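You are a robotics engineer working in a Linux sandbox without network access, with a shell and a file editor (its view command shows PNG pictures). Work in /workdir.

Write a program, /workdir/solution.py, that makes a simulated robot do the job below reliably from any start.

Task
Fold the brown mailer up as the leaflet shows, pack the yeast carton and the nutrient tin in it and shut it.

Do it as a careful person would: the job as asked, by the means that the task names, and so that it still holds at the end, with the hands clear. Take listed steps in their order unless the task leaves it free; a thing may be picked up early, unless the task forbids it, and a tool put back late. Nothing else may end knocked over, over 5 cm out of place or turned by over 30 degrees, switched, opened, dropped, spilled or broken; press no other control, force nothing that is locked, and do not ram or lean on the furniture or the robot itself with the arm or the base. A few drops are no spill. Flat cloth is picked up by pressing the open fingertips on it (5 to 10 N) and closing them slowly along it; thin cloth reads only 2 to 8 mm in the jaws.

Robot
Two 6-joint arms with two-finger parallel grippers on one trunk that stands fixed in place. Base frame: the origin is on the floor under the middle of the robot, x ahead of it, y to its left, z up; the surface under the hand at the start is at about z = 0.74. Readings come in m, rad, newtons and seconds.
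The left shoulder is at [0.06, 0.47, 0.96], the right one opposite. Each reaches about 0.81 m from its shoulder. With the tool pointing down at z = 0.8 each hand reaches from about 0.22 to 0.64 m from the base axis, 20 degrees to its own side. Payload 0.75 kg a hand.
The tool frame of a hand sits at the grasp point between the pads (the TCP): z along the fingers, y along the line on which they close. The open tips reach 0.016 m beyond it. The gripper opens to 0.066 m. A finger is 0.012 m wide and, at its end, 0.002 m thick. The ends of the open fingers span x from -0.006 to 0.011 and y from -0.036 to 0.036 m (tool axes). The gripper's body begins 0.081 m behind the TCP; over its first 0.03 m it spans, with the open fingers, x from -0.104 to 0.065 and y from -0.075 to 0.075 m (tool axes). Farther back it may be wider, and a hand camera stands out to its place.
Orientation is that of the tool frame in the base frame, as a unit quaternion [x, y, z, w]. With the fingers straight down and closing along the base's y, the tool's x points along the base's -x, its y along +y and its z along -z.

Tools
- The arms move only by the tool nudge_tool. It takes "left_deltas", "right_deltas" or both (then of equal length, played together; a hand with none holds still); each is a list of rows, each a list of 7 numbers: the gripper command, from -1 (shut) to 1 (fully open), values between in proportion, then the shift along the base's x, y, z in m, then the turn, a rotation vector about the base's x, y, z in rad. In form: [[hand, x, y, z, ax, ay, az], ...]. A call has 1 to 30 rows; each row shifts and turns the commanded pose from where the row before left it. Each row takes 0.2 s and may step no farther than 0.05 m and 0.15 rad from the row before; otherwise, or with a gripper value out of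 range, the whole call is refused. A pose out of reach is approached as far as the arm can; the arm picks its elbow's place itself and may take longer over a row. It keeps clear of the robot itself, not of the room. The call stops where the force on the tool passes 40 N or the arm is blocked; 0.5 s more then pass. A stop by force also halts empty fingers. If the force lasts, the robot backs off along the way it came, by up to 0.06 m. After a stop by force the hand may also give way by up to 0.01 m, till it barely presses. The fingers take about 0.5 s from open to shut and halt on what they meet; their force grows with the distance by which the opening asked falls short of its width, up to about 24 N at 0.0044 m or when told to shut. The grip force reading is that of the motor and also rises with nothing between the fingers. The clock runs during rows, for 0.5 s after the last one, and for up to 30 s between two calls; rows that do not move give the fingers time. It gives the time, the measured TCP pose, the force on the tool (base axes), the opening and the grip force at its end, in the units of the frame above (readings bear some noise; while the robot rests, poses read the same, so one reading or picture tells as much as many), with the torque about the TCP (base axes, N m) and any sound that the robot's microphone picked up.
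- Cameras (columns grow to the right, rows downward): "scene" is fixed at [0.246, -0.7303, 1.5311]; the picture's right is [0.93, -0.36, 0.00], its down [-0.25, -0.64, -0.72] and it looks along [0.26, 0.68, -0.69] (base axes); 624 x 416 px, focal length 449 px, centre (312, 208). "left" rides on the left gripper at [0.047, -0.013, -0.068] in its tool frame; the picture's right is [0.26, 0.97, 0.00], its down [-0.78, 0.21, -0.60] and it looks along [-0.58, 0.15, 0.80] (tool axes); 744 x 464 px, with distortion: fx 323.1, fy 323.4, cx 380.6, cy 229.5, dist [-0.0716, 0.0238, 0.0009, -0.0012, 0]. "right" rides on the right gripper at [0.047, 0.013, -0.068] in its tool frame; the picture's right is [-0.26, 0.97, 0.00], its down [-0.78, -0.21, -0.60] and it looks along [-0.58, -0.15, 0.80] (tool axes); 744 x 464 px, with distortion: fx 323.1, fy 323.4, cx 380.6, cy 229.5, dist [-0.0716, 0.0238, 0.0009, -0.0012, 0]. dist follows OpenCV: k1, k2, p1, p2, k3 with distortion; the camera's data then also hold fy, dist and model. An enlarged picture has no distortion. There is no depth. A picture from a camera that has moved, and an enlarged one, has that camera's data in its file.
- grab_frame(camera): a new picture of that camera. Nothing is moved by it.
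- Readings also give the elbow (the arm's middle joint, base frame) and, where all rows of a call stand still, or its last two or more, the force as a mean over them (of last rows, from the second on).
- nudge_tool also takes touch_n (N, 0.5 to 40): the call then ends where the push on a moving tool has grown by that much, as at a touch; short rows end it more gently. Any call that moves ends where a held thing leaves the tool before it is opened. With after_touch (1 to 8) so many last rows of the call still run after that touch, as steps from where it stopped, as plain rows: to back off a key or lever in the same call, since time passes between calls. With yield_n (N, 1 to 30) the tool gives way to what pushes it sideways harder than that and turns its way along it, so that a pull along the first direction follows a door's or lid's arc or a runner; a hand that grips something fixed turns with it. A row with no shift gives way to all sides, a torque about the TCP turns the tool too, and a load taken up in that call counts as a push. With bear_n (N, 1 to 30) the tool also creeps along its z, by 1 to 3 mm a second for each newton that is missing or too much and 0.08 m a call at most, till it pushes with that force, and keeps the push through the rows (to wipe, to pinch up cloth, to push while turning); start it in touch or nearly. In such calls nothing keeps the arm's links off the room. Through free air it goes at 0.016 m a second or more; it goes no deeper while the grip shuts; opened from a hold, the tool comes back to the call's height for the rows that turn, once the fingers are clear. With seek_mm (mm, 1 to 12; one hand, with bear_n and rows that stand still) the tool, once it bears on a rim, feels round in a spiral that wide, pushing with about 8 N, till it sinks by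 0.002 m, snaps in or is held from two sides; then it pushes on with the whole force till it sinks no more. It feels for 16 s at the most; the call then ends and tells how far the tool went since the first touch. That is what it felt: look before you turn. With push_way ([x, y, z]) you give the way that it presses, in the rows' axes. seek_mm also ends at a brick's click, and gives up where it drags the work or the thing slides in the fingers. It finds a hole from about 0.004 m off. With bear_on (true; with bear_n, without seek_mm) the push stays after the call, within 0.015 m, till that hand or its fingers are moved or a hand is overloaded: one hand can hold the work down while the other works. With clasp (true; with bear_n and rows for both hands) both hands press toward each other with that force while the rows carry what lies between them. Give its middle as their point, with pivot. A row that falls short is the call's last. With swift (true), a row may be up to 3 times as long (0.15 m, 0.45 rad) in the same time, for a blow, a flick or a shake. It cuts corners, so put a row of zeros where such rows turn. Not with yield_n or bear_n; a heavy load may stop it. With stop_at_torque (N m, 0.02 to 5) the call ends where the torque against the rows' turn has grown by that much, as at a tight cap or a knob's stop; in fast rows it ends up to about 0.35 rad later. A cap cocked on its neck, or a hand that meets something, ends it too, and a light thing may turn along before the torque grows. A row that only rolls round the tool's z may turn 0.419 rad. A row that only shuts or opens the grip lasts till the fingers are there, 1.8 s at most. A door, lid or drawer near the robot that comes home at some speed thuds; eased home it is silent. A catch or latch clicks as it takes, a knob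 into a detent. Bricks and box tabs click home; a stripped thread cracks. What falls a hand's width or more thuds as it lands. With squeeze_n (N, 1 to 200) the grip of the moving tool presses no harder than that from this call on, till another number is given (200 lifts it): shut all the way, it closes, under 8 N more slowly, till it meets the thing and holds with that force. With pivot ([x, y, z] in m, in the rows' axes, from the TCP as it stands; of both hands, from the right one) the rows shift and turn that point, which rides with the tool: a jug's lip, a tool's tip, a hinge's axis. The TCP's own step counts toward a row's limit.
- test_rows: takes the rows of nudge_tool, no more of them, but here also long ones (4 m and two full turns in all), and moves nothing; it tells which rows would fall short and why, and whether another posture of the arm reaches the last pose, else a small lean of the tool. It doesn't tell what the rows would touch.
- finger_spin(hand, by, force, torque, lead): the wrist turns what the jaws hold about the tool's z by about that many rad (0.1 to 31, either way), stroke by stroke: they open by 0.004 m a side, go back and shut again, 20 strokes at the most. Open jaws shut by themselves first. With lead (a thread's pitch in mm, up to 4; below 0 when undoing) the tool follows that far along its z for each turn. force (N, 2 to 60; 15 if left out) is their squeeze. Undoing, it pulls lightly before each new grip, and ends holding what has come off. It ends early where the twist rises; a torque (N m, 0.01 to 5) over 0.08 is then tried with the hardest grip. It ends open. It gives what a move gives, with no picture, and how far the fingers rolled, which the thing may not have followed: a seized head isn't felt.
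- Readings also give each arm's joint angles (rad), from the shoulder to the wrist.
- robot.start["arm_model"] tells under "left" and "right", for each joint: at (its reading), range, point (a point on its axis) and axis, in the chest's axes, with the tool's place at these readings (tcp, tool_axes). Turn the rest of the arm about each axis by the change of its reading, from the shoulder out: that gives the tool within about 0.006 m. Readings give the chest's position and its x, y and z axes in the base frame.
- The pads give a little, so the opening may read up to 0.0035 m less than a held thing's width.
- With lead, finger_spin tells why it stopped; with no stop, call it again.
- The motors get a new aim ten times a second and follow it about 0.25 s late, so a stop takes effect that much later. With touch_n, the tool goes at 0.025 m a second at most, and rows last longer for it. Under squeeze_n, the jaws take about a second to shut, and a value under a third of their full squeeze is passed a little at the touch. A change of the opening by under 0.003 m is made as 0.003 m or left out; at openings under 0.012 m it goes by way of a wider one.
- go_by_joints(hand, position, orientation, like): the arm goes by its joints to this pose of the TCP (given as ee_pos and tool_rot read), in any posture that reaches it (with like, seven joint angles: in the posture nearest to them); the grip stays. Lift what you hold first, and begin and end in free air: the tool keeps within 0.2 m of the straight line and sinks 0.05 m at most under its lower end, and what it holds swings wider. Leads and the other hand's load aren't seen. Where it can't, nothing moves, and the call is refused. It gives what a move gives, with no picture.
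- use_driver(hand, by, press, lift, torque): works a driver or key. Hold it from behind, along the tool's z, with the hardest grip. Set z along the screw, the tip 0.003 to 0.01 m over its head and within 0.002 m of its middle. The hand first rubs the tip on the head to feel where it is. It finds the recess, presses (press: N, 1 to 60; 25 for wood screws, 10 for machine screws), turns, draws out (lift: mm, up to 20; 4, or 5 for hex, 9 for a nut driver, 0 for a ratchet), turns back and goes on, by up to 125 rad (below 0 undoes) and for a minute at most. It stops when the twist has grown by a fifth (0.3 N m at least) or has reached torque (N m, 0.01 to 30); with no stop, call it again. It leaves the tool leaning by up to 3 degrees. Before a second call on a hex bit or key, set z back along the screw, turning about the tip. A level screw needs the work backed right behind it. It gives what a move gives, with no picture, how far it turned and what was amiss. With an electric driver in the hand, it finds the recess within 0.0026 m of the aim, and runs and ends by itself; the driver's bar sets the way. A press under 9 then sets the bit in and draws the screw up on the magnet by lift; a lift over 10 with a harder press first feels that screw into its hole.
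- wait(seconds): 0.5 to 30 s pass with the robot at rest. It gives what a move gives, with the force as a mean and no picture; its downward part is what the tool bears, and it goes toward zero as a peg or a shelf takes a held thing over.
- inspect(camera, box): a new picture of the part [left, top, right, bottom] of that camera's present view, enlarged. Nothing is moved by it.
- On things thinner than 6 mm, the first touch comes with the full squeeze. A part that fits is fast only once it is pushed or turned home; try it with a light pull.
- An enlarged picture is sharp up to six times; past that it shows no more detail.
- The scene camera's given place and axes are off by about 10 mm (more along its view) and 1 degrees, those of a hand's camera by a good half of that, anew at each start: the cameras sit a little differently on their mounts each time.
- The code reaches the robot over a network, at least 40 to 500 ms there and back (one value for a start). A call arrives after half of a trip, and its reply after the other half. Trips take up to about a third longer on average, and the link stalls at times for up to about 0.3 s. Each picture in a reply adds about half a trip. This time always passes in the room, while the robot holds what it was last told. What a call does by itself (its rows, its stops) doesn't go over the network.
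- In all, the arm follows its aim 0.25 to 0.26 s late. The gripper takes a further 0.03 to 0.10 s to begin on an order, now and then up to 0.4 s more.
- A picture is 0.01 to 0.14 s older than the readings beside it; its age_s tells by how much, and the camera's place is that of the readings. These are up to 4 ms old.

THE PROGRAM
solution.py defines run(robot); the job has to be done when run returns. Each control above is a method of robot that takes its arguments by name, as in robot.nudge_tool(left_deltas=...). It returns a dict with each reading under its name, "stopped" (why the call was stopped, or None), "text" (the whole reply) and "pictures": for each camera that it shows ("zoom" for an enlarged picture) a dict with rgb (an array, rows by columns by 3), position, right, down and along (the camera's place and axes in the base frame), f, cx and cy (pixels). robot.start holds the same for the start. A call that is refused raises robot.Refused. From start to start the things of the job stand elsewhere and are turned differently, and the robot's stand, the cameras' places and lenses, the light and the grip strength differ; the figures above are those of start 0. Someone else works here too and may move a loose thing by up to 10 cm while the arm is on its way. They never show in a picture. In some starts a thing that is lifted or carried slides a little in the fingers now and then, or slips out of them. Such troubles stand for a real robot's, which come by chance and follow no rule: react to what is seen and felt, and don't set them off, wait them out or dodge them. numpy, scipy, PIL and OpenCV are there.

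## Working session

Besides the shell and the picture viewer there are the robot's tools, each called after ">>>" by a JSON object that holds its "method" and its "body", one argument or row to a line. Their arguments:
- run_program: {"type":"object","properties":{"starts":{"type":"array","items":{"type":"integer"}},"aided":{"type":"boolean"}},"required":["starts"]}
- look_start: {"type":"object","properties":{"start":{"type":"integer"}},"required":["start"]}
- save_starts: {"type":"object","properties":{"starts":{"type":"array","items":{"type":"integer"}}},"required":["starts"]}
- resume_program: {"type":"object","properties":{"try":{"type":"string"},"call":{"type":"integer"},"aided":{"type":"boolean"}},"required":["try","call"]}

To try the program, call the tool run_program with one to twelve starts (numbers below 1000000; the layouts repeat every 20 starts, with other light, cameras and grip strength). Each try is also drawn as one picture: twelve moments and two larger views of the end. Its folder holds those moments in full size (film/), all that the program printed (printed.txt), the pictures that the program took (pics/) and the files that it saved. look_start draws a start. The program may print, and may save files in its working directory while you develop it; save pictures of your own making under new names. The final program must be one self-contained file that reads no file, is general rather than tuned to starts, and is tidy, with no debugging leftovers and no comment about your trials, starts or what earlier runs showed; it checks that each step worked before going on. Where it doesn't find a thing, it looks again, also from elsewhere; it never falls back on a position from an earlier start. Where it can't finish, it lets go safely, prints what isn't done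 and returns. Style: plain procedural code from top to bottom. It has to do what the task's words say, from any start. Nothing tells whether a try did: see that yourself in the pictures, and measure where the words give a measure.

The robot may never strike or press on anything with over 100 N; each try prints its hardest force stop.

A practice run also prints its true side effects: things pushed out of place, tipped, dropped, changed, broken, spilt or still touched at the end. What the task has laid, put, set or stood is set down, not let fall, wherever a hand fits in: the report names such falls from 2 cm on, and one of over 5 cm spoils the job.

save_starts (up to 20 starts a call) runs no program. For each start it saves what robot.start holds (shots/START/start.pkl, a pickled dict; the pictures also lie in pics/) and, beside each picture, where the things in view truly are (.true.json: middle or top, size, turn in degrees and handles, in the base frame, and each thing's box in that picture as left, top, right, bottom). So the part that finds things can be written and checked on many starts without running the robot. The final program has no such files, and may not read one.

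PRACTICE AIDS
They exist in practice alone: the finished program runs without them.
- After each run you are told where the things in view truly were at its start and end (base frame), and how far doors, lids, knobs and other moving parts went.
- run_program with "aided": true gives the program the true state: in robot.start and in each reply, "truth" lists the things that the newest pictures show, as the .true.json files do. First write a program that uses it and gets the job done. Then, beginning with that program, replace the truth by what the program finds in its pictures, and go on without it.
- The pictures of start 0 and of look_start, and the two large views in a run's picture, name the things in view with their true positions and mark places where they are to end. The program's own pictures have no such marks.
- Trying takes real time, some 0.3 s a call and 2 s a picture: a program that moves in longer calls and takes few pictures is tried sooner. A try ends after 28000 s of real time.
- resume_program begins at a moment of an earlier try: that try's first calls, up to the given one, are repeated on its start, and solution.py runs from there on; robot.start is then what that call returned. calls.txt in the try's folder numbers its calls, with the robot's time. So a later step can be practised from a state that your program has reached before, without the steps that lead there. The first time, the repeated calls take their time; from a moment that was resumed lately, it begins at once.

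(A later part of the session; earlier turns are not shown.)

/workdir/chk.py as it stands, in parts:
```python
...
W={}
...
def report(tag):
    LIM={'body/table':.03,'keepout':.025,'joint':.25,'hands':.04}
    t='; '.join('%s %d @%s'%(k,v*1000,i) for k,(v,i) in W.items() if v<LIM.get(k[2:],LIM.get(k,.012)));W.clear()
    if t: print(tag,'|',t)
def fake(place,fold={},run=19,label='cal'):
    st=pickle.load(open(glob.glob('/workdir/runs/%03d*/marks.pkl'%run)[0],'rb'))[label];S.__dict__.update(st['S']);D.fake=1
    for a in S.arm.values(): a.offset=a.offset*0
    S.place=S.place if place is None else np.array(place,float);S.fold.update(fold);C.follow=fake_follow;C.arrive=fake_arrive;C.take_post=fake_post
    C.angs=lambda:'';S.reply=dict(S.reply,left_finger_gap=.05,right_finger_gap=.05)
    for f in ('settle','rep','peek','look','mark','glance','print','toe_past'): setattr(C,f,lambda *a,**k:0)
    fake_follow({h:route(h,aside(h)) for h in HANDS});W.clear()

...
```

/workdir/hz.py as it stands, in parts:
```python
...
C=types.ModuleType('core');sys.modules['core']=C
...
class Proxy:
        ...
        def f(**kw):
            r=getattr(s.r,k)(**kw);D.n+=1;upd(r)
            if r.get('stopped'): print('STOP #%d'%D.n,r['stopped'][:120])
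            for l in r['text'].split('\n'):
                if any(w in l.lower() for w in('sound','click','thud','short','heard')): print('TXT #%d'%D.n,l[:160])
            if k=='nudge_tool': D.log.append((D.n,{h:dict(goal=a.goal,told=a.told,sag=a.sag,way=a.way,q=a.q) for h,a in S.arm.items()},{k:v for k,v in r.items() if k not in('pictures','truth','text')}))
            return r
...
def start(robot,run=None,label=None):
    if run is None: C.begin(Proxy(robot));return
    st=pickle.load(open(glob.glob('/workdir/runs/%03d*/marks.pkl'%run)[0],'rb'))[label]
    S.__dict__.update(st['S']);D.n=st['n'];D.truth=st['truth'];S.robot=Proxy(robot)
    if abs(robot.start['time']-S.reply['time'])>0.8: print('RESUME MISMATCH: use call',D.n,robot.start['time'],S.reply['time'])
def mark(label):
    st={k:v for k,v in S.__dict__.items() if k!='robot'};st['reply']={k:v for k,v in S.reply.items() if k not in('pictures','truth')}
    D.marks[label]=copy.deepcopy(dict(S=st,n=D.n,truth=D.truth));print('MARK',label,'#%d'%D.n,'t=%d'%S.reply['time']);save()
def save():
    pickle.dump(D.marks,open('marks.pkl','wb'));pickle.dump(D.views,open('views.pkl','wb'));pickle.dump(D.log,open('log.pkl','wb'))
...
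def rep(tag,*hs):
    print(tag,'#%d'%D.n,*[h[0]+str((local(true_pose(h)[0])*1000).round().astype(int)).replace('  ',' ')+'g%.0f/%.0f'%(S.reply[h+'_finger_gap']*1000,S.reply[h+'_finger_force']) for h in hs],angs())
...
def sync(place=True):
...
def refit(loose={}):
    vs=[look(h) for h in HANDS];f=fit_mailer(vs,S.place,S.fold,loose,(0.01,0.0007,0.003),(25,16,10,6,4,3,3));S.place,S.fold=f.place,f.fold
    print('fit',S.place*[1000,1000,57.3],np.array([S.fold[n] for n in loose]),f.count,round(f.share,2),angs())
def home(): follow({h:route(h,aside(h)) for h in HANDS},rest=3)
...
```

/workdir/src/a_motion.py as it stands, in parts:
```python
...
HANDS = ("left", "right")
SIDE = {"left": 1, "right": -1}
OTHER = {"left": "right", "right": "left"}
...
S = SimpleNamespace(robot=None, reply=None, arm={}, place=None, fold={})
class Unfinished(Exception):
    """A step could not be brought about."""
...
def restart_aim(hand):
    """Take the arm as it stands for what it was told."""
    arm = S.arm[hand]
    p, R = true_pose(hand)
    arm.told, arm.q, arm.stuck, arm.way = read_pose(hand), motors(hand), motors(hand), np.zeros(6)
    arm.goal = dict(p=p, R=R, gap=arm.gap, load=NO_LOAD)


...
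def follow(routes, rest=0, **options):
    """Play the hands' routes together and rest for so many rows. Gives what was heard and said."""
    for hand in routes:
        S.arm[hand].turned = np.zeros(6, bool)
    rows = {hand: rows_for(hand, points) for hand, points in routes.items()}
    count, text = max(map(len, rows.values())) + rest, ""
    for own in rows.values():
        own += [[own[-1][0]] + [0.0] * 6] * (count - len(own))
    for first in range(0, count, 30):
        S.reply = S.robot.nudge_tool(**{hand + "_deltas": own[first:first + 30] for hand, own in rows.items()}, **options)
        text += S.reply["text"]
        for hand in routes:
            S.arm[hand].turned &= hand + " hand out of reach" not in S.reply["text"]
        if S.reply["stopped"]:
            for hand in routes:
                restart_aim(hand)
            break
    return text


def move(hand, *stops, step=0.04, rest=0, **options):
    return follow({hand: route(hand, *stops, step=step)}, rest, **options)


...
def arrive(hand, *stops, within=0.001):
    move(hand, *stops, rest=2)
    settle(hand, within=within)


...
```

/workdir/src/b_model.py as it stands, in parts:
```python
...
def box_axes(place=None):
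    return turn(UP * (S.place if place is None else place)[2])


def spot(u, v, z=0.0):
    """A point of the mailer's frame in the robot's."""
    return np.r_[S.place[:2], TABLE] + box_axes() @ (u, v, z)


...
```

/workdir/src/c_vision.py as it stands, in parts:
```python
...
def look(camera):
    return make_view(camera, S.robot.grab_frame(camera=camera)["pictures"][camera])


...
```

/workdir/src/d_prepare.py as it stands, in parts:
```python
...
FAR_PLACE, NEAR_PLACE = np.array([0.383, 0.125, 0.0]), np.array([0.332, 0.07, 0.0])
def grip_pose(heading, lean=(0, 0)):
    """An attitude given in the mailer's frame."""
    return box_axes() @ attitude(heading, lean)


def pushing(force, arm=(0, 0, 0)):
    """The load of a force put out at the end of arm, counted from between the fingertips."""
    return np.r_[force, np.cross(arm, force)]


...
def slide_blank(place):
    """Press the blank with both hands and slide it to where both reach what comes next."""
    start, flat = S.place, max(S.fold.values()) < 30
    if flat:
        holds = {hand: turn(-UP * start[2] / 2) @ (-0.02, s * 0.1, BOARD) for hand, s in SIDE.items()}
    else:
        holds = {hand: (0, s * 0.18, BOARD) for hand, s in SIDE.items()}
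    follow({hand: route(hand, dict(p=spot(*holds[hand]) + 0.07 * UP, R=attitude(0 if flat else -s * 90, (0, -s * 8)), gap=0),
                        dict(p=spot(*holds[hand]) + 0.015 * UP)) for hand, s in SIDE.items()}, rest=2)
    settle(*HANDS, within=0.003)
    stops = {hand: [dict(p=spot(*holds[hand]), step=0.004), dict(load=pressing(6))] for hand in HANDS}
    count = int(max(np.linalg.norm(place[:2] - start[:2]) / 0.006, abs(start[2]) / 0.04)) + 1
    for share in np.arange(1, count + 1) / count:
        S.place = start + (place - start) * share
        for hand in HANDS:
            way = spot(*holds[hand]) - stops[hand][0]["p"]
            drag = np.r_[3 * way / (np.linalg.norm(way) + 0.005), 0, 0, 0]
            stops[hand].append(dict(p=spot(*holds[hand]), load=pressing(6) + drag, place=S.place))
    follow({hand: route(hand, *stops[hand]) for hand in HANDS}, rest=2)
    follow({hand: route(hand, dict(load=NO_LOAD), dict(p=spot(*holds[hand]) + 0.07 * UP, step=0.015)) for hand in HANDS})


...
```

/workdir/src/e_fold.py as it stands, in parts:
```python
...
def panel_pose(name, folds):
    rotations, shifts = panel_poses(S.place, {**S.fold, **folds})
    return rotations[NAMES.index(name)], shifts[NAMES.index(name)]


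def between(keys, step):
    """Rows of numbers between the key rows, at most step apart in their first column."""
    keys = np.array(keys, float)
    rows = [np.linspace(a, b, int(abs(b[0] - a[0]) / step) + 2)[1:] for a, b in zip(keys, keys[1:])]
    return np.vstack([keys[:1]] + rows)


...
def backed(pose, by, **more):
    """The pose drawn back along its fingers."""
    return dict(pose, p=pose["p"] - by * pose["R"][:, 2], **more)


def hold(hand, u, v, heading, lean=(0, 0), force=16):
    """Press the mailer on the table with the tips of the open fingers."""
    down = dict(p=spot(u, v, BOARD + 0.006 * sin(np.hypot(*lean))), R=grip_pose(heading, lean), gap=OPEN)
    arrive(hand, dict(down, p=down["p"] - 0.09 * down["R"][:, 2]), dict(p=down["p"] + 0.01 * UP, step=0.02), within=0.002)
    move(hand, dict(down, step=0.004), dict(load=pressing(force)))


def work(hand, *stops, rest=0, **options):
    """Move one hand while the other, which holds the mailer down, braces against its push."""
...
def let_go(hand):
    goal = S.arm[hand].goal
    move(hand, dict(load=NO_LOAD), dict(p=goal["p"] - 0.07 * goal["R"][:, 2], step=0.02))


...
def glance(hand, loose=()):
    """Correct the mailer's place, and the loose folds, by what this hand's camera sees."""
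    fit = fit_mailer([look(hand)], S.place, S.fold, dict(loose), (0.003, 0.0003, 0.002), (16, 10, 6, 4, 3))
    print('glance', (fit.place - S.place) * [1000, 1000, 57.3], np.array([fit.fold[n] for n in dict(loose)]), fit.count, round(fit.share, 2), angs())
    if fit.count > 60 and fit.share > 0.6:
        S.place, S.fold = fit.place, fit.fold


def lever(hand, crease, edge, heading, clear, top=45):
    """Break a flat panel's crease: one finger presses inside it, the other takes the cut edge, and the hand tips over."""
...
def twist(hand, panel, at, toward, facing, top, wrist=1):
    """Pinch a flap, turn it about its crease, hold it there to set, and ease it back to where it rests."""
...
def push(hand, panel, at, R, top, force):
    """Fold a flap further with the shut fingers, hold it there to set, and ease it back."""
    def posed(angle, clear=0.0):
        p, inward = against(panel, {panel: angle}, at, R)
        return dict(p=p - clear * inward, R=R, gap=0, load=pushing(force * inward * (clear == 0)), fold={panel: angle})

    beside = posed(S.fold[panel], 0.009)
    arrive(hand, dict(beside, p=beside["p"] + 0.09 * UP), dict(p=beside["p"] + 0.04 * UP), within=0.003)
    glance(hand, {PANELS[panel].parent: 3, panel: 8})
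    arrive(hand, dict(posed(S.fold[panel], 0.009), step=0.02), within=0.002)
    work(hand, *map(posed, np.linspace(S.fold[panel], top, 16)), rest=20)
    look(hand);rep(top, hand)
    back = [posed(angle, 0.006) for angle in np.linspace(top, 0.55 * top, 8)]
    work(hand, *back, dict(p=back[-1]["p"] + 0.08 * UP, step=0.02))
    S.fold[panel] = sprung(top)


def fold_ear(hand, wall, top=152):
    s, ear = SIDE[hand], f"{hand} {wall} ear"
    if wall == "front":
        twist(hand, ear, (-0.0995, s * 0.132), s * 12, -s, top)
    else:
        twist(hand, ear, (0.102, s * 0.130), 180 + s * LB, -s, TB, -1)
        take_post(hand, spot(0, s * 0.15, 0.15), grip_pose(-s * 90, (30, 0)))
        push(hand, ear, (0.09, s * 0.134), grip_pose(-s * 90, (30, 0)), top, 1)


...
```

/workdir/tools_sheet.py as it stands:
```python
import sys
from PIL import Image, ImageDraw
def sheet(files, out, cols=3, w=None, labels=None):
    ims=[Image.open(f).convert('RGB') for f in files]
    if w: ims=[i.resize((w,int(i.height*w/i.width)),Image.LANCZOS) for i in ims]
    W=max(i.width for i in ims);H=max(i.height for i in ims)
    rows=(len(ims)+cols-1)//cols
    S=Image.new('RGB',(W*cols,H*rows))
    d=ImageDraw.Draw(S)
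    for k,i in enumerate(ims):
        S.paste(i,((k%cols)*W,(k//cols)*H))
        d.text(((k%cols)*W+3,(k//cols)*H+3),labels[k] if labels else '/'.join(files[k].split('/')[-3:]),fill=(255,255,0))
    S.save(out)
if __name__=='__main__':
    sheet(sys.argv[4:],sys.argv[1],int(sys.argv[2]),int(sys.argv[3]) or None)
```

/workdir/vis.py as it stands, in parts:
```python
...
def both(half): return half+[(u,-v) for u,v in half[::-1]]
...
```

```bash
cd /workdir && sed -i 's/stops = {hand: \[dict(p=spot(\*holds\[hand\]), step=0.004)/stops = {hand: [dict(p=spot(*holds[hand]), step=0.004, place=start)/' src/d_prepare.py && cat > t5.py <<'E'
from chk import *
for w,sg in (('back',1),('front',-1)):
 for hd,ln in ((-90,(0,42)),(-90,(-8,38)),(0,(0,42)),(180,(0,40)),(-45,(0,35)),(-135,(0,35))):
  for h in HANDS:
    fake(NEAR_PLACE,{'front':84,'back':80,'lid':4})
    o=OTHER[h];s=SIDE[h]
    C.hold(o,0.0,-s*0.19,s*90,(0,s*20));W.clear()
    C.push(h,h+' '+w+' ear',(sg*0.072,s*0.136),grip_pose(s*hd,(ln[0]*sg,-s*ln[1])),140,1);report(w+h+str((hd,ln)))
E
python3 t5.py
```

```text
backleft(-90, (0, 42)) | l body/table 26 @0; l left wing 0 @140; l left back ear 2 @28
backright(-90, (0, 42)) | r body/table 26 @0; r right wing 0 @140; r right back ear 2 @28
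backleft(-90, (-8, 38)) | l AIR left wing 3 @[ 84 138 100]; l left wing 0 @140; l left back ear 1 @140; l lid 7 @140; l tuck 7 @140
backright(-90, (-8, 38)) | r AIR right wing 4 @[  84 -139   99]; r right wing 0 @140; r right back ear 1 @140; r lid 7 @140; r tuck 7 @140
backleft(0, (0, 42)) | l body/table 28 @0; l left wing 0 @140; l left back ear 2 @19
backright(0, (0, 42)) | r body/table 28 @0; r right wing 0 @140; r right back ear 2 @19
backleft(180, (0, 40)) | l joint -911 @j5 56; l left wing 0 @131; l left back ear 2 @9
backright(180, (0, 40)) | r joint -512 @j5 37; r right wing 0 @131; r right back ear 2 @9
backleft(-45, (0, 35)) | l left wing 0 @140; l left back ear 2 @47; l lid 0 @121; l tuck 0 @140
backright(-45, (0, 35)) | r right wing 0 @140; r right back ear 2 @47; r lid 0 @121; r tuck 0 @140
backleft(-135, (0, 35)) | l joint 58 @j5 47; l left wing 0 @140; l left back ear 1 @47; l lid 1 @140
backright(-135, (0, 35)) | r right wing 0 @140; r right back ear 1 @47; r lid 1 @140
frontleft(-90, (0, 42)) | l body/table 28 @0; l keepout -3 @0; l joint 86 @j5 0; l left front ear 1 @37
frontright(-90, (0, 42)) | r body/table 28 @0; r keepout -3 @0; r right front ear 1 @37
frontleft(-90, (-8, 38)) | l keepout -13 @0; l joint -147 @j5 0; l left front ear 1 @140
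frontright(-90, (-8, 38)) | r keepout -13 @0; r joint 105 @j4 0; r right front ear 1 @140
frontleft(0, (0, 42)) | l keepout 3 @0; l left front ear 2 @9; l left wing 1 @131
frontright(0, (0, 42)) | r keepout 3 @0; r right front ear 2 @9; r right wing 1 @131
frontleft(180, (0, 40)) | l keepout -32 @0; l joint -1450 @j5 0; l left front ear 2 @28
frontright(180, (0, 40)) | r keepout -32 @0; r joint -1080 @j5 0; r right front ear 2 @28
frontleft(-45, (0, 35)) | l keepout 2 @0; l left front ear 2 @0; l left wing 4 @104
frontright(-45, (0, 35)) | r keepout 2 @0; r joint 217 @j4 0; r right front ear 2 @0; r right wing 4 @104
frontleft(-135, (0, 35)) | l keepout 8 @0; l joint -484 @j5 0; l left front ear 2 @47
frontright(-135, (0, 35)) | r keepout 8 @0; r joint 40 @j5 0; r right front ear 2 @47
```

```bash
cd /workdir && python3 - <<'E'
s=open('src/e_fold.py').read()
a=s.index("def fold_ear")
s=s[:a]+'''def fold_ear(hand, wall, top=150):
    s, ear = SIDE[hand], f"{hand} {wall} ear"
    if wall == "front":
        twist(hand, ear, (-0.0995, s * 0.132), s * 12, -s, top)
    else:
        push(hand, ear, (0.073, s * 0.136), grip_pose(-s * 90, (0, -s * 42)), 92, 2)
        push(hand, ear, (0.085, s * 0.134), grip_pose(-s * 90, (30, 0)), top, 1)
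'''
s=s.replace('''    work(hand, *map(posed, np.linspace(S.fold[panel], top, 16)), rest=20)
    look(hand);rep(top, hand)
''','''    for part in np.array_split(np.linspace(S.fold[panel], top, 18), 3):
        work(hand, *map(posed, part), rest=1)
        look(OTHER[hand]);rep(part[-1], hand)
    move(hand, {}, rest=18)
''')
open('src/e_fold.py','w').write(s)
E
cat > solution.py <<'E'
import sys,re; sys.path.insert(0,'/workdir')
from hz import *
def run(robot):
    start(robot,38,'walls')
    for w in ('back','front'):
      for h in HANDS:
        s=SIDE[h]
        hold(OTHER[h],0.0,-s*0.19,s*90,(0,s*20))
        fold_ear(h,w)
        let_go(OTHER[h]);home();sync(0);refit();mark(h+w)
        if S.fold[h+' '+w+' ear']<50: return
E
python3 chk.py
```

```text
push left left back ear | l AIR left wing 4 @[ 85 139 101]; l body/table 25 @-1; l left wing 3 @-1; l left back ear 2 @32
push left left back ear | l joint 232 @j4 54; l left back ear 1 @110; l left wing 10 @54
push right right back ear | r body/table 25 @-1; r right wing 3 @-1; r right back ear 2 @32
push right right back ear | r joint 60 @j1 150; r right back ear 1 @110; r right wing 11 @54
twist left left front ear | l left front ear 0 @30; l front 3 @150
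twist right right front ear | r right front ear 0 @110; r front 3 @150
```

>>> {"method": "resume_program", "body": {
  "try": "038_start0",
  "call": 186,
  "aided": true
}}

```text
start 0: the program ran to its end; ended at 454 s after 67 calls; force stops 1, the hardest at 40 N; side effects: none; picture: runs/039_start0/film.png
truly, at the start (base frame, m): brown mailer middle [0.336, 0.055, 0.741], turned -100.0 degrees; yeast carton middle [0.536, 0.36, 0.749], turned -179.0 degrees; brown mailer inside top [0.34, 0.054, 0.743], turned -100.0 degrees; nutrient tin middle [0.466, -0.263, 0.749], turned 156.0 degrees; brown mailer left outer wall middle [0.357, 0.177, 0.741], turned to 0.0 degrees (shut 90.0, open 0.0); brown mailer left front ear middle [0.267, 0.186, 0.741], turned to -0.0 degrees (shut 90.0, open 0.0); brown mailer left wall top middle [0.363, 0.21, 0.741], turned to 0.0 degrees (shut 90.0, open 0.0); brown mailer left inner wall middle [0.369, 0.243, 0.741], turned to 0.0 degrees (shut 90.0, open 0.0); brown mailer front wall middle [0.245, 0.071, 0.741], turned to 0.0 degrees (shut 90.0, open 0.0); brown mailer left back ear middle [0.445, 0.155, 0.741], turned to 0.0 degrees (shut 90.0, open 0.0); brown mailer right outer wall middle [0.314, -0.067, 0.741], turned to 0.0 degrees (shut 90.0, open 0.0); brown mailer right front ear middle [0.226, -0.045, 0.741], turned to -0.0 degrees (shut 90.0, open 0.0); brown mailer right wall top middle [0.309, -0.101, 0.741], turned to 0.0 degrees (shut 90.0, open 0.0); brown mailer right inner wall middle [0.303, -0.134, 0.741], turned to 0.0 degrees (shut 90.0, open 0.0); brown mailer back wall middle [0.427, 0.039, 0.741], turned to -0.0 degrees (shut 90.0, open 0.0); brown mailer right back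 ear middle [0.405, -0.076, 0.741], turned to 0.0 degrees (shut 90.0, open 0.0)
truly, at the end (base frame, m): brown mailer middle [0.342, 0.208, 0.741], turned -99.0 degrees; yeast carton middle [0.536, 0.36, 0.749], turned -179.0 degrees; brown mailer inside top [0.346, 0.207, 0.743], turned -99.0 degrees; nutrient tin middle [0.466, -0.263, 0.749], turned 156.0 degrees; brown mailer left front ear middle [0.294, 0.334, 0.77], turned to -3.0 degrees (shut 90.0, open 0.0); brown mailer front wall middle [0.278, 0.218, 0.772], turned to 83.2 degrees (shut 90.0, open 0.0); brown mailer left lid wing middle [0.467, 0.295, 0.853], turned to 1.4 degrees (shut 90.0, open 0.0); brown mailer left back ear middle [0.407, 0.293, 0.78], turned to 81.5 degrees (shut 90.0, open 0.0); brown mailer left outer wall middle [0.361, 0.331, 0.742], turned to 0.0 degrees (shut 90.0, open 0.0); brown mailer left wall top middle [0.366, 0.364, 0.742], turned to 0.4 degrees (shut 90.0, open 0.0); brown mailer lid middle [0.452, 0.191, 0.851], turned to 8.9 degrees (shut 90.0, open 0.0); brown mailer tuck flap middle [0.481, 0.187, 0.933], turned to -0.0 degrees (shut 90.0, open 0.0); brown mailer left inner wall middle [0.371, 0.397, 0.742], turned to 0.3 degrees (shut 90.0, open 0.0); brown mailer back wall middle [0.417, 0.196, 0.768], turned to 61.4 degrees (shut 90.0, open 0.0); brown mailer right lid wing middle [0.437, 0.088, 0.852], turned to -1.2 degrees (shut 90.0, open 0.0); brown mailer right inner wall middle [0.313, 0.019, 0.743], turned to 0.1 degrees (shut 90.0, open 0.0)
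truly, parts that move: brown mailer left outer wall turns from 90 (shut) to 0 (open) degrees: 0 at the start, -1.5 to 0.2 on the way, 0 at the end; brown mailer left front ear turns from 90 (shut) to 0 (open) degrees: -0 at the start, -15.9 to -0 on the way, -3 at the end; brown mailer left wall top turns from 90 (shut) to 0 (open) degrees: 0 at the start, -0.3 to 0.4 on the way, 0.4 at the end; brown mailer left inner wall turns from 90 (shut) to 0 (open) degrees: 0 at the start, -0.1 to 0.3 on the way, 0.3 at the end; brown mailer front wall turns from 90 (shut) to 0 (open) degrees: 0 at the start, 0 to 143.6 on the way, 83.2 at the end; brown mailer left back ear turns from 90 (shut) to 0 (open) degrees: 0 at the start, -0.9 to 141 on the way, 81.5 at the end; brown mailer right outer wall turns from 90 (shut) to 0 (open) degrees: 0 at the start, -0.1 to 0.7 on the way, 0.7 at the end; brown mailer right front ear turns from 90 (shut) to 0 (open) degrees: -0 at the start, -15.9 to -0 on the way, -3 at the end
RESUME MISMATCH: use call 186 342.7 341.9
glance [-0.2  0.2  0.3] [79.7 -0.9] 156 0.89 B=80 llw=2 rfe=-3 @378,116,0
26.423529411764708 #195 l[ 51 134 16]g0/19 B=81 lbe=27 lfe=-3 llw=2 rfe=-3 @378,116,0
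59.21176470588235 #197 l[ 26 117 21]g0/19 B=81 lbe=59 lfe=-3 llw=2 rfe=-3 @378,116,0
92.0 #199 l[17 92 23]g0/19 B=80 lbe=91 lfe=-3 llw=2 rfe=-3 @378,116,0
glance [ 0.7 -0.3 -0.2] [79.7 53.6] 51 1.0 lbe=51 lfe=-3 llw=2 rfe=-3 @378,116,0
81.97411764705882 #208 l[ 24 111 32]g0/19 B=79 lbe=80 lfe=-3 llw=1 rfe=-3 @378,116,0
115.98705882352942 #210 l[20 80 32]g0/19 B=80 F=84 lbe=111 lfe=-3 llw=1 rfe=-3 @378,116,0
150.0 #212 l[37 56 29]g0/19 B=72 F=84 Lid=10 lbe=141 llw=1 rfe=-3 @378,116,0
sync #217 B=72 F=84 Lid=9 lbe=82 lfe=-3 llw=1 rfe=-3 @377,116,0 unseen ['B', 'rbe', 'rlw', 'row']
fit [380.1 118.6   0.2] [] 484 0.77 F=84 Lid=9 lbe=82 lfe=-3 llw=1 rfe=-3 @377,116,0
MARK leftback #219 t=397
glance [ 1.2 -0.   0.1] [71.3 -0.5] 51 0.88 B=71 lbe=82 lfe=-3 llw=1 @377,116,0
26.423529411764708 #231 r[ 62 -145  5]g0/19 B=71 lbe=82 lfe=-3 llw=1 rbe=6 rfe=-3 @375,115,-1
59.21176470588235 #233 r[ 52 -148  5]g0/18 B=71 lbe=82 lfe=-3 llw=1 rbe=6 rfe=-3 @369,115,-2
STOP #234 stopped in row 6 (right hand): the force on the tool passed its limit at 40 N (the readings are from after the stop); th
92.0 #235 r[ 58 -146  5]g0/0 B=72 lbe=82 lfe=-3 llw=1 rbe=4 rfe=-3 @371,117,-2
glance [0. 0. 0.] [71.8 53.6] 0 0.0 B=71 F=83 Lid=9 lbe=82 llw=1 rbe=1 @347,163,-9
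81.97411764705882 #242 r[ 29 -111  37]g0/0 B=72 lbe=82 lfe=-3 llw=1 rbe=1 rfe=-3 @346,167,-8
115.98705882352942 #244 r[ 29 -80 38]g0/0 B=71 lbe=82 lfe=-3 llw=1 rfe=-3 @343,192,-6
150.0 #246 r[ 51 -64 30]g0/0 B=61 lbe=82 lfe=-3 llw=9 low=-2 rbe=-10 rlw=-1 @340,205,-3 tilt1
sync #251 B=61 F=83 Lid=9 lbe=82 lfe=-3 llw=1 rbe=-1 rfe=-3 rlw=-1 @342,208,-9 unseen ['rfe', 'rbe', 'row', 'rwt']
fit [370.6 101.1   3.2] [] 36 0.05 B=61 F=83 Lid=9 lbe=82 lfe=-3 llw=1 rlw=-1 @342,208,-9
MARK rightback #253 t=452
```

```bash
cd /workdir && python3 - <<'E'
s=open('src/e_fold.py').read()
s=s.replace("(0.073, s * 0.136), grip_pose(-s * 90, (0, -s * 42))","(0.081, s * 0.136), grip_pose(-s * 90, (0, -s * 44))")
s=s.replace("(0.085, s * 0.134), grip_pose(-s * 90, (30, 0))","(0.082, s * 0.136), grip_pose(-s * 90, (33, 0))")
open('src/e_fold.py','w').write(s)
s=open('src/a_motion.py').read()
s=s.replace('''        for hand in routes:
            S.arm[hand].turned &= hand + " hand out of reach" not in S.reply["text"]
        if S.reply["stopped"]:
            for hand in routes:
                restart_aim(hand)
            break
''','''        if S.reply["stopped"] or "out of reach" in S.reply["text"]:
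            for hand in routes:
                restart_aim(hand)
            raise Unfinished("a hand was stopped on its way")
''')
open('src/a_motion.py','w').write(s)
s=open('hz.py').read()
s=s.replace("S.reply['time'])>0.8","S.reply['time'])>1.2")
s+='''
def guarded(f):
    def run(robot):
        try: f(robot)
        except Unfinished as e:
            import traceback;print('UNFINISHED',e,[x.name+':%d'%x.lineno for x in traceback.extract_tb(e.__traceback__)[1:]])
            if robot: look('left');look('right');rep('end',*HANDS)
        if robot: save()
    return run
'''
open('hz.py','w').write(s)
E
cat > solution.py <<'E'
import sys,re; sys.path.insert(0,'/workdir')
from hz import *
@guarded
def run(robot):
    start(robot,38,'walls')
    slide_blank(np.array([0.365,0.06,0]));home();refit({'front':3,'back':3,'lid':2});mark('mid')
    for w in ('back','front'):
      for h in HANDS:
        s=SIDE[h]
        hold(OTHER[h],0.0,-s*0.19,s*90,(0,s*20))
        fold_ear(h,w)
        let_go(OTHER[h]);home();sync(0);refit();mark(h+w)
        if S.fold[h+' '+w+' ear']<50: return
E
python3 chk.py
```

```text
push left left back ear | l AIR left wing 4 @[ 84 142 109]; l left wing 9 @-1; l left back ear 2 @26
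push left left back ear | l left back ear 1 @88; l left front ear 10 @54
push right right back ear | r AIR right wing 3 @[  87 -140  107]; r right wing 8 @-1; r right back ear 2 @26
push right right back ear | r right back ear 1 @88; r right front ear 10 @54
twist left left front ear | l left front ear 0 @30; l front 3 @150
twist right right front ear | r joint 246 @j5 -3; r right front ear 0 @130; r front 3 @150
```

```bash
cd /workdir && sed -i 's/grip_pose(-s \* 90, (33, 0))/grip_pose(-s * 90, (28, 0))/' src/e_fold.py
```

```text
(no output)
```

>>> {"method": "resume_program", "body": {
  "try": "038_start0",
  "call": 186,
  "aided": true
}}

```text
start 0: the program ran to its end; ended at 556 s after 117 calls; force stops 0; side effects: none; picture: runs/040_start0/film.png
truly, at the start (base frame, m): brown mailer middle [0.336, 0.055, 0.741], turned -100.0 degrees; yeast carton middle [0.536, 0.36, 0.749], turned -179.0 degrees; brown mailer inside top [0.34, 0.054, 0.743], turned -100.0 degrees; nutrient tin middle [0.466, -0.263, 0.749], turned 156.0 degrees; brown mailer left outer wall middle [0.357, 0.177, 0.741], turned to 0.0 degrees (shut 90.0, open 0.0); brown mailer left front ear middle [0.267, 0.186, 0.741], turned to -0.0 degrees (shut 90.0, open 0.0); brown mailer left wall top middle [0.363, 0.21, 0.741], turned to 0.0 degrees (shut 90.0, open 0.0); brown mailer left inner wall middle [0.369, 0.243, 0.741], turned to 0.0 degrees (shut 90.0, open 0.0); brown mailer front wall middle [0.245, 0.071, 0.741], turned to 0.0 degrees (shut 90.0, open 0.0); brown mailer left back ear middle [0.445, 0.155, 0.741], turned to 0.0 degrees (shut 90.0, open 0.0); brown mailer right outer wall middle [0.314, -0.067, 0.741], turned to 0.0 degrees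 (shut 90.0, open 0.0); brown mailer right front ear middle [0.226, -0.045, 0.741], turned to -0.0 degrees (shut 90.0, open 0.0); brown mailer right wall top middle [0.309, -0.101, 0.741], turned to 0.0 degrees (shut 90.0, open 0.0); brown mailer right inner wall middle [0.303, -0.134, 0.741], turned to 0.0 degrees (shut 90.0, open 0.0); brown mailer back wall middle [0.427, 0.039, 0.741], turned to -0.0 degrees (shut 90.0, open 0.0); brown mailer right back ear middle [0.405, -0.076, 0.741], turned to 0.0 degrees (shut 90.0, open 0.0)
truly, at the end (base frame, m): brown mailer middle [0.363, 0.066, 0.742], turned -89.0 degrees; yeast carton middle [0.536, 0.36, 0.749], turned -179.0 degrees; brown mailer inside top [0.367, 0.066, 0.743], turned -89.0 degrees; nutrient tin middle [0.466, -0.263, 0.749], turned 156.0 degrees; brown mailer left inner wall middle [0.361, 0.257, 0.742], turned to 0.2 degrees (shut 90.0, open 0.0); brown mailer right inner wall middle [0.366, -0.125, 0.742], turned to 0.1 degrees (shut 90.0, open 0.0); brown mailer left front ear middle [0.322, 0.157, 0.775], turned to 86.1 degrees (shut 90.0, open 0.0); brown mailer left wall top middle [0.361, 0.224, 0.742], turned to 0.3 degrees (shut 90.0, open 0.0); brown mailer left lid wing middle [0.454, 0.172, 0.859], turned to 0.8 degrees (shut 90.0, open 0.0); brown mailer right wall top middle [0.365, -0.092, 0.742], turned to -0.0 degrees (shut 90.0, open 0.0); brown mailer right front ear middle [0.325, -0.025, 0.775], turned to 87.5 degrees (shut 90.0, open 0.0); brown mailer right lid wing middle [0.457, -0.037, 0.859], turned to 0.0 degrees (shut 90.0, open 0.0); brown mailer left outer wall middle [0.362, 0.19, 0.742], turned to -0.2 degrees (shut 90.0, open 0.0); brown mailer right outer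 wall middle [0.365, -0.058, 0.742], turned to 0.4 degrees (shut 90.0, open 0.0); brown mailer left back ear middle [0.408, 0.16, 0.778], turned to 83.8 degrees (shut 90.0, open 0.0); brown mailer right back ear middle [0.41, -0.026, 0.778], turned to 85.1 degrees (shut 90.0, open 0.0)
truly, parts that move: brown mailer left outer wall turns from 90 (shut) to 0 (open) degrees: 0 at the start, -1 to 1.3 on the way, -0.2 at the end; brown mailer left front ear turns from 90 (shut) to 0 (open) degrees: -0 at the start, -4.4 to 147.9 on the way, 86.1 at the end; brown mailer left wall top turns from 90 (shut) to 0 (open) degrees: 0 at the start, -0.2 to 0.3 on the way, 0.3 at the end; brown mailer left inner wall turns from 90 (shut) to 0 (open) degrees: 0 at the start, 0 to 0.5 on the way, 0.2 at the end; brown mailer front wall turns from 90 (shut) to 0 (open) degrees: 0 at the start, 0 to 83.6 on the way, 79.7 at the end; brown mailer left back ear turns from 90 (shut) to 0 (open) degrees: 0 at the start, -0.9 to 144.6 on the way, 83.8 at the end; brown mailer right outer wall turns from 90 (shut) to 0 (open) degrees: 0 at the start, -2.3 to 2.1 on the way, 0.4 at the end; brown mailer right front ear turns from 90 (shut) to 0 (open) degrees: -0 at the start, -3 to 150.3 on the way, 87.5 at the end
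7 B=83 lbe=22 lfe=-3 llw=1 rfe=-3 row=1 @365,66,0 tilt2
58.902658261370696 #204 l[ 31 118 32]g0/17 B=82 lbe=54 lfe=-3 llw=1 rfe=-3 row=2 @365,65,0 tilt3
92.0 #206 l[22 93 36]g0/17 B=80 lbe=90 lfe=-3 llw=1 rfe=-3 @365,66,0
glance [ 1.6 -0.  -0.1] [71.2 53.6] 50 1.0 lbe=51 lfe=-3 llw=1 rfe=-3 @365,66,0
81.97411764705882 #213 l[ 28 112 36]g0/17 B=77 lbe=78 lfe=-3 rfe=-3 @365,66,0
115.98705882352942 #215 l[25 78 36]g0/17 B=79 F=83 lbe=114 lfe=-3 rfe=-3 @365,66,0
150.0 #217 l[41 55 29]g0/18 B=74 F=83 Lid=9 lbe=145 rfe=-3 @365,66,0
sync #222 B=74 F=83 Lid=9 lbe=84 lfe=-3 rfe=-3 @365,65,0 unseen ['F', 'B', 'Lid', 'Tk']
fit [368.6  68.1   0.3] [] 469 0.73 lbe=84 lfe=-3 rfe=-3 @365,65,0
MARK leftback #224 t=408
glance [ 0.8 -0.   0.1] [71.9 -0.5] 60 0.98 B=72 Lid=9 lbe=84 lfe=-3 @365,65,0
26.494117647058825 #239 r[ 53 -135  18]g0/20 B=77 lbe=84 lfe=-3 rbe=25 rfe=-3 @365,65,0 tilt1
59.247058823529414 #241 r[ 28 -118  26]g0/19 B=77 lbe=84 lfe=-3 low=1 rbe=57 rfe=-3 @365,65,0 tilt1
92.0 #243 r[ 20 -93 34]g0/19 B=77 lbe=84 lfe=-3 rbe=90 rfe=-3 @365,65,0
glance [ 0.6 -0.1  0. ] [73.6 53.6] 21 1.0 Lid=9 lbe=84 rbe=51 rfe=-3 @365,65,0
81.97411764705882 #251 r[ 26 -110  35]g0/19 B=77 F=83 lbe=84 rbe=79 rfe=-3 @365,65,0
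115.98705882352942 #253 r[ 25 -77 35]g0/19 B=78 F=83 Lid=9 lbe=84 rbe=114 rfe=-3 @365,65,0
150.0 #255 r[ 41 -52 30]g0/19 B=73 F=83 Lid=9 lbe=84 rbe=147 rfe=-3 @365,65,0
sync #260 B=70 F=83 Lid=9 lbe=84 lfe=-3 rbe=85 rfe=-3 @365,66,0 unseen ['B', 'Lid', 'Tk', 'lfe']
fit [368.1  68.6   0.2] [] 443 0.73 lbe=84 lfe=-3 rbe=85 rfe=-3 @365,66,0
MARK rightback #262 t=469
glance [ 0.  1. -0.] [80.8 -3.9] 76 0.86 F=83 lbe=84 lfe=-3 rbe=85 rfe=-3 @365,66,0
69.69699573020529 #272 l[-29 104 45]g2/24 F=80 lbe=84 lfe=69 rbe=85 rfe=-3 @365,66,0
150.0 #274 l[-46 53 44]g2/25 B=70 F=79 lbe=84 lfe=148 rbe=85 rfe=-3 riw=1 row=-2 @365,66,0
sync #281 B=70 F=80 Lid=9 lbe=84 lfe=86 rbe=85 rfe=-3 @364,66,1 unseen ['F', 'B', 'Lid', 'Tk']
fit [366.5  68.6   0.7] [] 434 0.76 lbe=84 lfe=86 rbe=85 rfe=-3 @364,66,1
MARK leftfront #283 t=512
glance [ 1.  -1.7  0.6] [76.6 -4. ] 49 0.71 F=80 lbe=84 lfe=86 rbe=85 rfe=-3 @364,66,1
70.17391304347827 #292 r[ -29 -104  47]g2/24 F=80 lbe=84 lfe=86 low=-1 rbe=85 rfe=70 @364,66,1
150.0 #294 r[-48 -52 43]g2/24 B=70 F=79 lbe=84 lfe=86 rbe=85 rfe=150 @364,66,1
sync #301 B=70 F=80 Lid=9 lbe=84 lfe=86 rbe=85 rfe=88 @363,66,1 unseen ['F', 'B', 'Lid', 'Tk']
fit [366.   68.8   0.7] [] 428 0.78 lbe=84 lfe=86 rbe=85 rfe=88 @363,66,1
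MARK rightfront #303 t=555
```

```bash
cd /workdir && grep -l -E "154" runs/01[0-6]*/printed.txt; grep -h -E "15[0-9]" runs/016*/printed.txt | cut -c1-200 | head -12; tail -30 runs/016*/solution.py
```

```text
runs/012_start8/printed.txt
runs/015_start8/printed.txt
runs/016_start8/printed.txt
at 110 hold 0 #51 r[  -1 -152   42][-7 -9  4]g0/17 riw=101.2 rwt=7.9 @[0.304, -0.079] -75 t0
at 110 hold 0 #57 r[  -1 -153   42][-6 -8  3]g0/17 riw=100.6 rwt=8.0 @[0.304, -0.079] -75 t0
at 110 hold 10 #64 r[   0 -152   42][-6 -8  4]g0/17 riw=101.9 rwt=7.6 @[0.304, -0.079] -75 t0
at 110 hold 30 #71 r[   0 -152   41][-7 -9  3]g0/17 riw=101.9 rwt=7.8 @[0.304, -0.079] -75 t0
at 110 hold 120 #81 r[  -2 -153   44][-6 -8  3]g0/17 riw=100.9 rwt=7.4 @[0.304, -0.078] -75 t0
at 178 hold 0 #87 r[   0 -122    7][ -6 -10  11]g0/17 riw=154.2 rwt=25.8 @[0.304, -0.078] -75 t0
at 178 hold 30 #94 r[  -1 -121    7][-7 -9  7]g0/16 riw=154.1 rwt=25.8 @[0.304, -0.078] -75 t0
at 184 hold 30 #101 r[   1 -123    7][ -9 -12  15]g0/17 riw=154.1 rwt=25.9 @[0.304, -0.078] -75 t0
import sys; sys.path.insert(0,'/workdir')
from dev import *
def run(robot):
    init(robot,15,47)
    R=ori(90,0)
    def pt(a):
        a=np.radians(a)
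        if a<np.radians(107): e=0.0574*np.array([-np.cos(a),np.sin(a)])+[-0.008,-0.015]
        else: e=0.0413*np.array([-np.cos(a),np.sin(a)])+0.003*np.array([-np.sin(a),-np.cos(a)])
        return W(0,-0.1611+e[0],e[1]+0.003)
    for top,hold in ((110,0),(110,0),(110,10),(110,30),(110,120),(178,0),(178,30),(184,30)):
        T=S['truth'];a0=T['right inner wall']['now']+T['right wall top']['now']
        go('right',pt(a0)+box()[1]@[0,-0.015,0.03],free=True);go('right',pt(a0)+box()[1]@[0,-0.008,0],free=True)
        follow({'right':chain('right',*[(pt(a),) for a in np.linspace(a0,top,10)],step=0.008)})
        for k in range(0,hold,30): robot.wait(seconds=min(hold,30));S['n']+=1
        grab('right');rep('at %d hold %d'%(top,hold),'right')
        follow({'right':chain('right',*[(pt(a),) for a in np.linspace(top,a0,6)],(pt(a0)+box()[1]@[0,-0.015,0.04],),step=0.015)});grab('right');rep('free','right')
    save()
```

```bash
cd /workdir && cat >> src/e_fold.py <<'E'


HD = 180


def side_pose(hand, v, z, lean, gap, u=0.0):
    """The pose with the pad of the finger on the hand's own side ending at (v, z), the hand leant to that side."""
    s = SIDE[hand]
    middle = spot(u, s * (v - cos(lean) * gap / 2), z + sin(lean) * gap / 2)
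    return dict(p=middle, R=grip_pose(HD, (0, -s * lean)), gap=gap)


def side_point(hand, folds, v):
    """Where a point of the inner wall's underside is, as (v, z) on the hand's own side."""
    R, t = panel_pose(hand + " inner", folds)
    return ((R @ (0, SIDE[hand] * v, -BOARD / 2) + t - spot(0, 0)) @ box_axes() * (0, SIDE[hand], 1))[1:]


def raise_side(hand):
    """Sweep the inner wall up, pinch it, and draw the outer wall upright by it."""
    outer, top, inner = (f"{hand} {name}" for name in ("outer", "top", "inner"))

    def posed(wall, slope, lean, under, gap, clear=0.0, lift=0.0):
        folds = {outer: wall, top: slope - wall - S.fold[inner]}
        toe = side_point(hand, folds, 0.2187) - under * np.array([sin(lean), cos(lean)]) + (clear, 0)
        return dict(side_pose(hand, *toe, lean, gap), fold=folds, load=pushing(lift * box_axes() @ (0, -SIDE[hand] * sin(wall), cos(wall))))

    above = posed(0, 15, 15, 0, OPEN, 0.006)
    arrive(hand, backed(above, 0.09), backed(above, 0.04), within=0.003)
    glance(hand, {top: 5})
    slope = S.fold[top] + S.fold[inner]
    under = np.clip(side_point(hand, {}, 0.2187)[1] - 0.002, 0, 0.014)
    beside = posed(0, slope, 15, under, OPEN, 0.006)
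    arrive(hand, backed(beside, 0.008, step=0.015), within=0.002)
    move(hand, dict(beside, step=0.003), dict(posed(0, slope, 15, under, OPEN, 0.001), step=0.003))
    work(hand, *[posed(0, *key) for key in between([(slope, 15, under, OPEN), (45, 20, 0.014, 0.045), (68, 20, 0.02, 0.02)], 3)], rest=1)
    look(OTHER[hand]);rep('swept', hand)
    move(hand, dict(posed(0, 70, 20, 0.024, BOARD), gap=0), rest=4)
    look(OTHER[hand]);rep('pinched', hand)
    for a, b in ((0, 45), (45, 92)):
        work(hand, *[dict(posed(wall, 70 + wall * 0.27, 20 - wall * 0.27, 0.024, BOARD, lift=1.5), gap=0) for wall in np.linspace(a, b, 10)], rest=1)
        look(OTHER[hand]);rep(b, hand)
    move(hand, {}, rest=18)
    move(hand, *[dict(posed(wall, slope, 90 - slope, 0.024, BOARD), gap=0) for wall, slope in np.linspace((92, 95), (55, 88), 6)])
    move(hand, dict(gap=0.03), rest=3)
    move(hand, backed(S.arm[hand].goal, 0.045, step=0.015))
    S.fold.update({outer: 53, top: 30})


def roll(hand):
    """Push the inner wall over with one finger while the other backs the outer wall, then shut the jaws on both."""
    outer, top, inner = (f"{hand} {name}" for name in ("outer", "top", "inner"))
    lead = side_point(hand, {}, 0.197) + (0.014, 0) + OPEN * np.array([cos(35), -sin(35)])
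    first = side_pose(hand, *lead, 35, OPEN)
    arrive(hand, dict(first, p=first["p"] + box_axes() @ (0, SIDE[hand] * 0.015, 0.04)), first, within=0.003)
    keys = ((0.139, 0.055, 35, OPEN, 72, 58, 0), (0.110, 0.040, 35, OPEN, 76, 84, 0), (0.0965, 0.035, 33, OPEN, 88, 82, 0), (0.0955, 0.034, 20, 0.055, 90, 100, 5),
            (0.0950, 0.032, 8, 0.040, 90, 105, 25), (0.0950, 0.030, 0, 0.024, 90, 100, 55), (0.0950, 0.030, 0, 0.010, 90, 90, 90))
    for *key, a, b, c in keys:
        work(hand, dict(side_pose(hand, *key), step=0.005, fold={outer: a, top: b, inner: c}), rest=1)
        look(OTHER[hand]);rep(key, hand)
    move(hand, dict(gap=0), rest=5)
    look(OTHER[hand]);rep('shut', hand)
    move(hand, dict(gap=0.03), rest=3)
    look(OTHER[hand]);rep('open', hand)
    move(hand, backed(S.arm[hand].goal, 0.09, step=0.015))
    S.fold.update({outer: 90, top: 90, inner: 90})
E
python3 - <<'E'
s=open('/workdir/src/e_fold.py').read()
s=s.replace("def hold(hand, u, v, heading, lean=(0, 0), force=16):","def hold(hand, u, v, heading, lean=(0, 0), gap=OPEN, force=16):")
s=s.replace("R=grip_pose(heading, lean), gap=OPEN)\n    arrive(hand, dict(down","R=grip_pose(heading, lean), gap=gap)\n    arrive(hand, dict(down")
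open('/workdir/src/e_fold.py','w').write(s)
E
cat > t5.py <<'E'
from chk import *
for C.HD in (0,180):
  for h in HANDS:
    s=SIDE[h];o=OTHER[h]
    fake((0.365,0.06,0),{'front':84,'back':80,'lid':4})
    C.move(h,dict(R=grip_pose(-s*100)))
    C.lever(h,h+' top',(-0.012,s*0.2187),C.HD,0.0015,54);report('%d lever '%C.HD+h)
    S.fold.update({h+' top':15,'back':70,'front':80});S.fold.update({a+' '+b+' ear':85 for a in HANDS for b in ('front','back')})
    C.hold(o,-0.005,-s*0.03,-s*90,(0,s*15),0);report('hold')
    C.raise_side(h);report('raise')
    C.roll(h);report('roll')
E
python3 t5.py
```

```text
0 lever left | l left wing 0 @25; l lid 0 @50; l left front ear 2 @54; l front 6 @54; l left inner 10 @54; l tuck 0 @54
raise | l left inner 0 @61 26
roll | hands 4 @r [ -5 -30   4]; l left wing 1 @90 105 25; l left outer 2 @90 100 55; l left front ear 3 @90 100 55; l lid 1 @90 100 55; l left top 1 @[ 0 90 30]; l left inner 1 @90 90 90
0 lever right | r joint -138 @j1 54; r right wing 0 @25; r lid 0 @50; r right front ear 2 @54; r front 6 @54; r right inner 10 @54; r REACH -1000 @[ -12.  -167.    36.5]{'right top': 54}; r tuck 0 @54
raise | r right inner 0 @71 18
roll | hands 5 @r 90 100 55; r right wing 1 @90 105 25; r right outer 2 @90 90 90; r right front ear 3 @90 100 55; r lid 1 @90 100 55; r right top 1 @[  0 -90  30]; r right inner 1 @90 90 90
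180 lever left | l left inner 10 @54
raise | l joint -88 @j5 0 45; l left inner 0 @61 26
roll | l joint -567 @j5 [  0 178  73]; hands 5 @r [ -5 -30   4]; l left outer 2 @90 100 55; l left front ear 3 @90 100 55; l left top 1 @[ 0 90 30]; l left inner 1 @90 90 90
180 lever right | r joint -139 @j1 54; r right inner 10 @54; r REACH -1000 @[ -12.  -167.    36.5]{'right top': 54}
raise | r right inner 0 @62 27
roll | r joint -241 @j5 [   0 -178   73]; hands 4 @l [-5 30  4]; r right outer 2 @90 90 90; r right front ear 3 @90 100 55; r right inner 1 @90 90 90; r right top 1 @[  0 -90  30]
```

```bash
cd /workdir && python3 tools_sheet.py v/s1.png 3 520 shots/7/pics/000_scene.png shots/3/pics/000_scene.png shots/17/pics/000_scene.png shots/1/pics/000_scene.png shots/16/pics/000_scene.png shots/10/pics/000_scene.png; python3 - <<'E'
import json
T=json.load(open('/workdir/shots/7/pics/000_scene.true.json'));print([t['name'] for t in (T if isinstance(T,list) else T['things']) if 'mailer' not in t['name']])
for k in (0,7,3,17): 
    j=json.load(open('/workdir/shots/%d/pics/000_scene.json'%k));print({a:b for a,b in j.items() if a in('position','along','f')})
E
```

```text
['yeast carton', 'nutrient tin']
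{'position': [0.246, -0.7303, 1.5311], 'along': [0.2611, 0.6753, -0.6898], 'f': 449.2}
{'position': [0.1339, -1.1286, 1.705], 'along': [0.1498, 0.7342, -0.6621], 'f': 571.5}
{'position': [-0.0049, -0.7282, 1.9719], 'along': [0.295, 0.5357, -0.7912], 'f': 571.5}
{'position': [0.1575, -0.8336, 1.4854], 'along': [0.2595, 0.7164, -0.6476], 'f': 518.0}
```

View /workdir/v/s1.png

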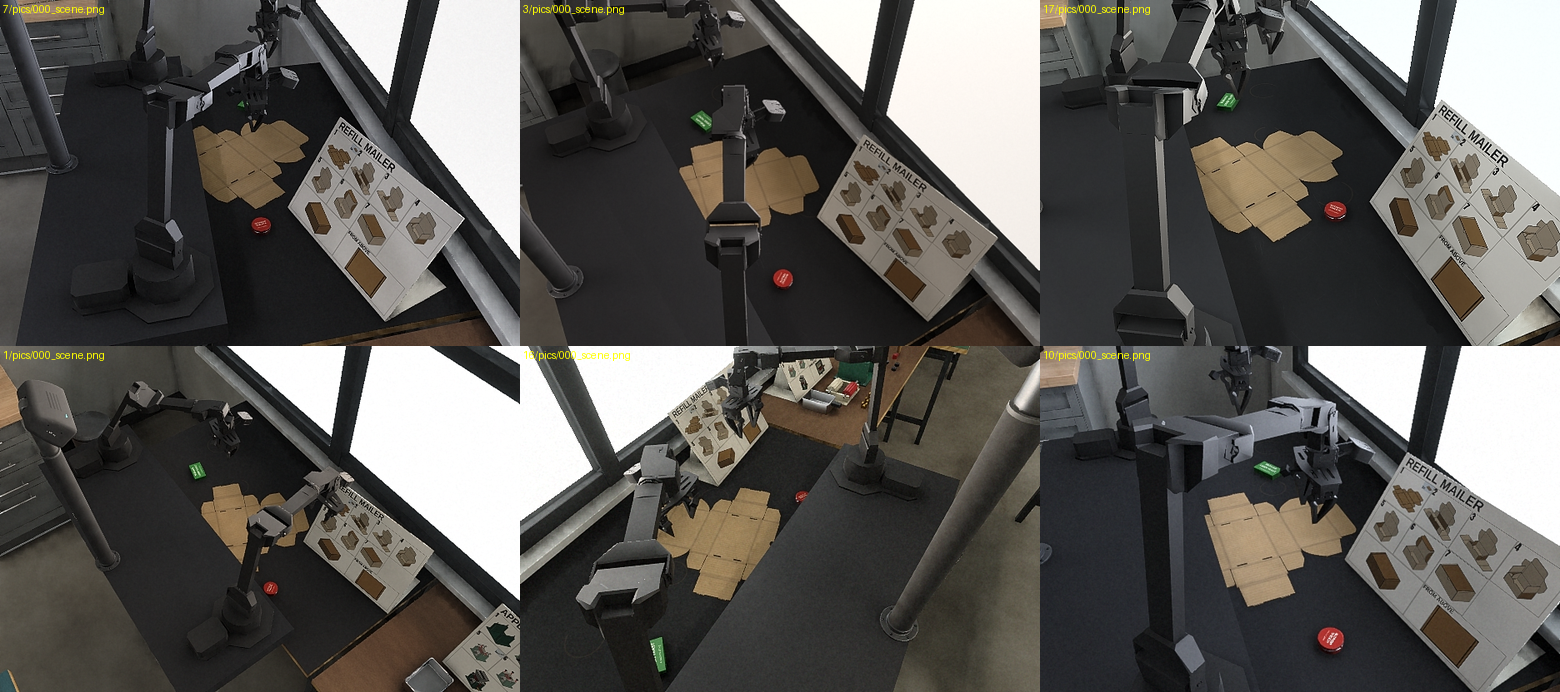

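```bash
cd /workdir && python3 - <<'E'
import json,numpy as np
np.set_printoptions(precision=3,suppress=True)
for k,pts in ((7,[(289,207),(390,319),(340,117),(464,216)]),(3,[(298,216),(403,318),(343,135),(478,229)]),(17,[(331,202),(453,345),(399,100),(520,170)]),(10,[(305,215),(466,340),(368,106),(520,192)])):
    j=json.load(open('shots/%d/pics/000_scene.json'%k));o=np.array(j['position']);A=np.array([j['right'],j['down'],j['along']]).T
    r=[A@[(x*1.2-312)/j['f'],(y*1.2-208)/j['f'],1] for x,y in pts]
    b=[o+d*(0.74-o[2])/d[2] for d in r[:2]];e=(b[1]-b[0])/np.linalg.norm(b[1]-b[0])
    t=o+r[2]*((b[0]-o)@e)/(r[2]@e)
    print(k,b[0],b[1],'top',t)
E
```

```text
7 [ 0.404 -0.216  0.74 ] [ 0.542 -0.608  0.74 ] top [ 0.542 -0.168  0.996]
3 [ 0.477 -0.095  0.74 ] [ 0.553 -0.501  0.74 ] top [ 0.617 -0.068  1.007]
17 [ 0.584 -0.172  0.74 ] [ 0.622 -0.581  0.74 ] top [ 0.728 -0.158  0.993]
10 [ 0.481 -0.162  0.74 ] [ 0.623 -0.573  0.74 ] top [ 0.656 -0.102  0.987]
```

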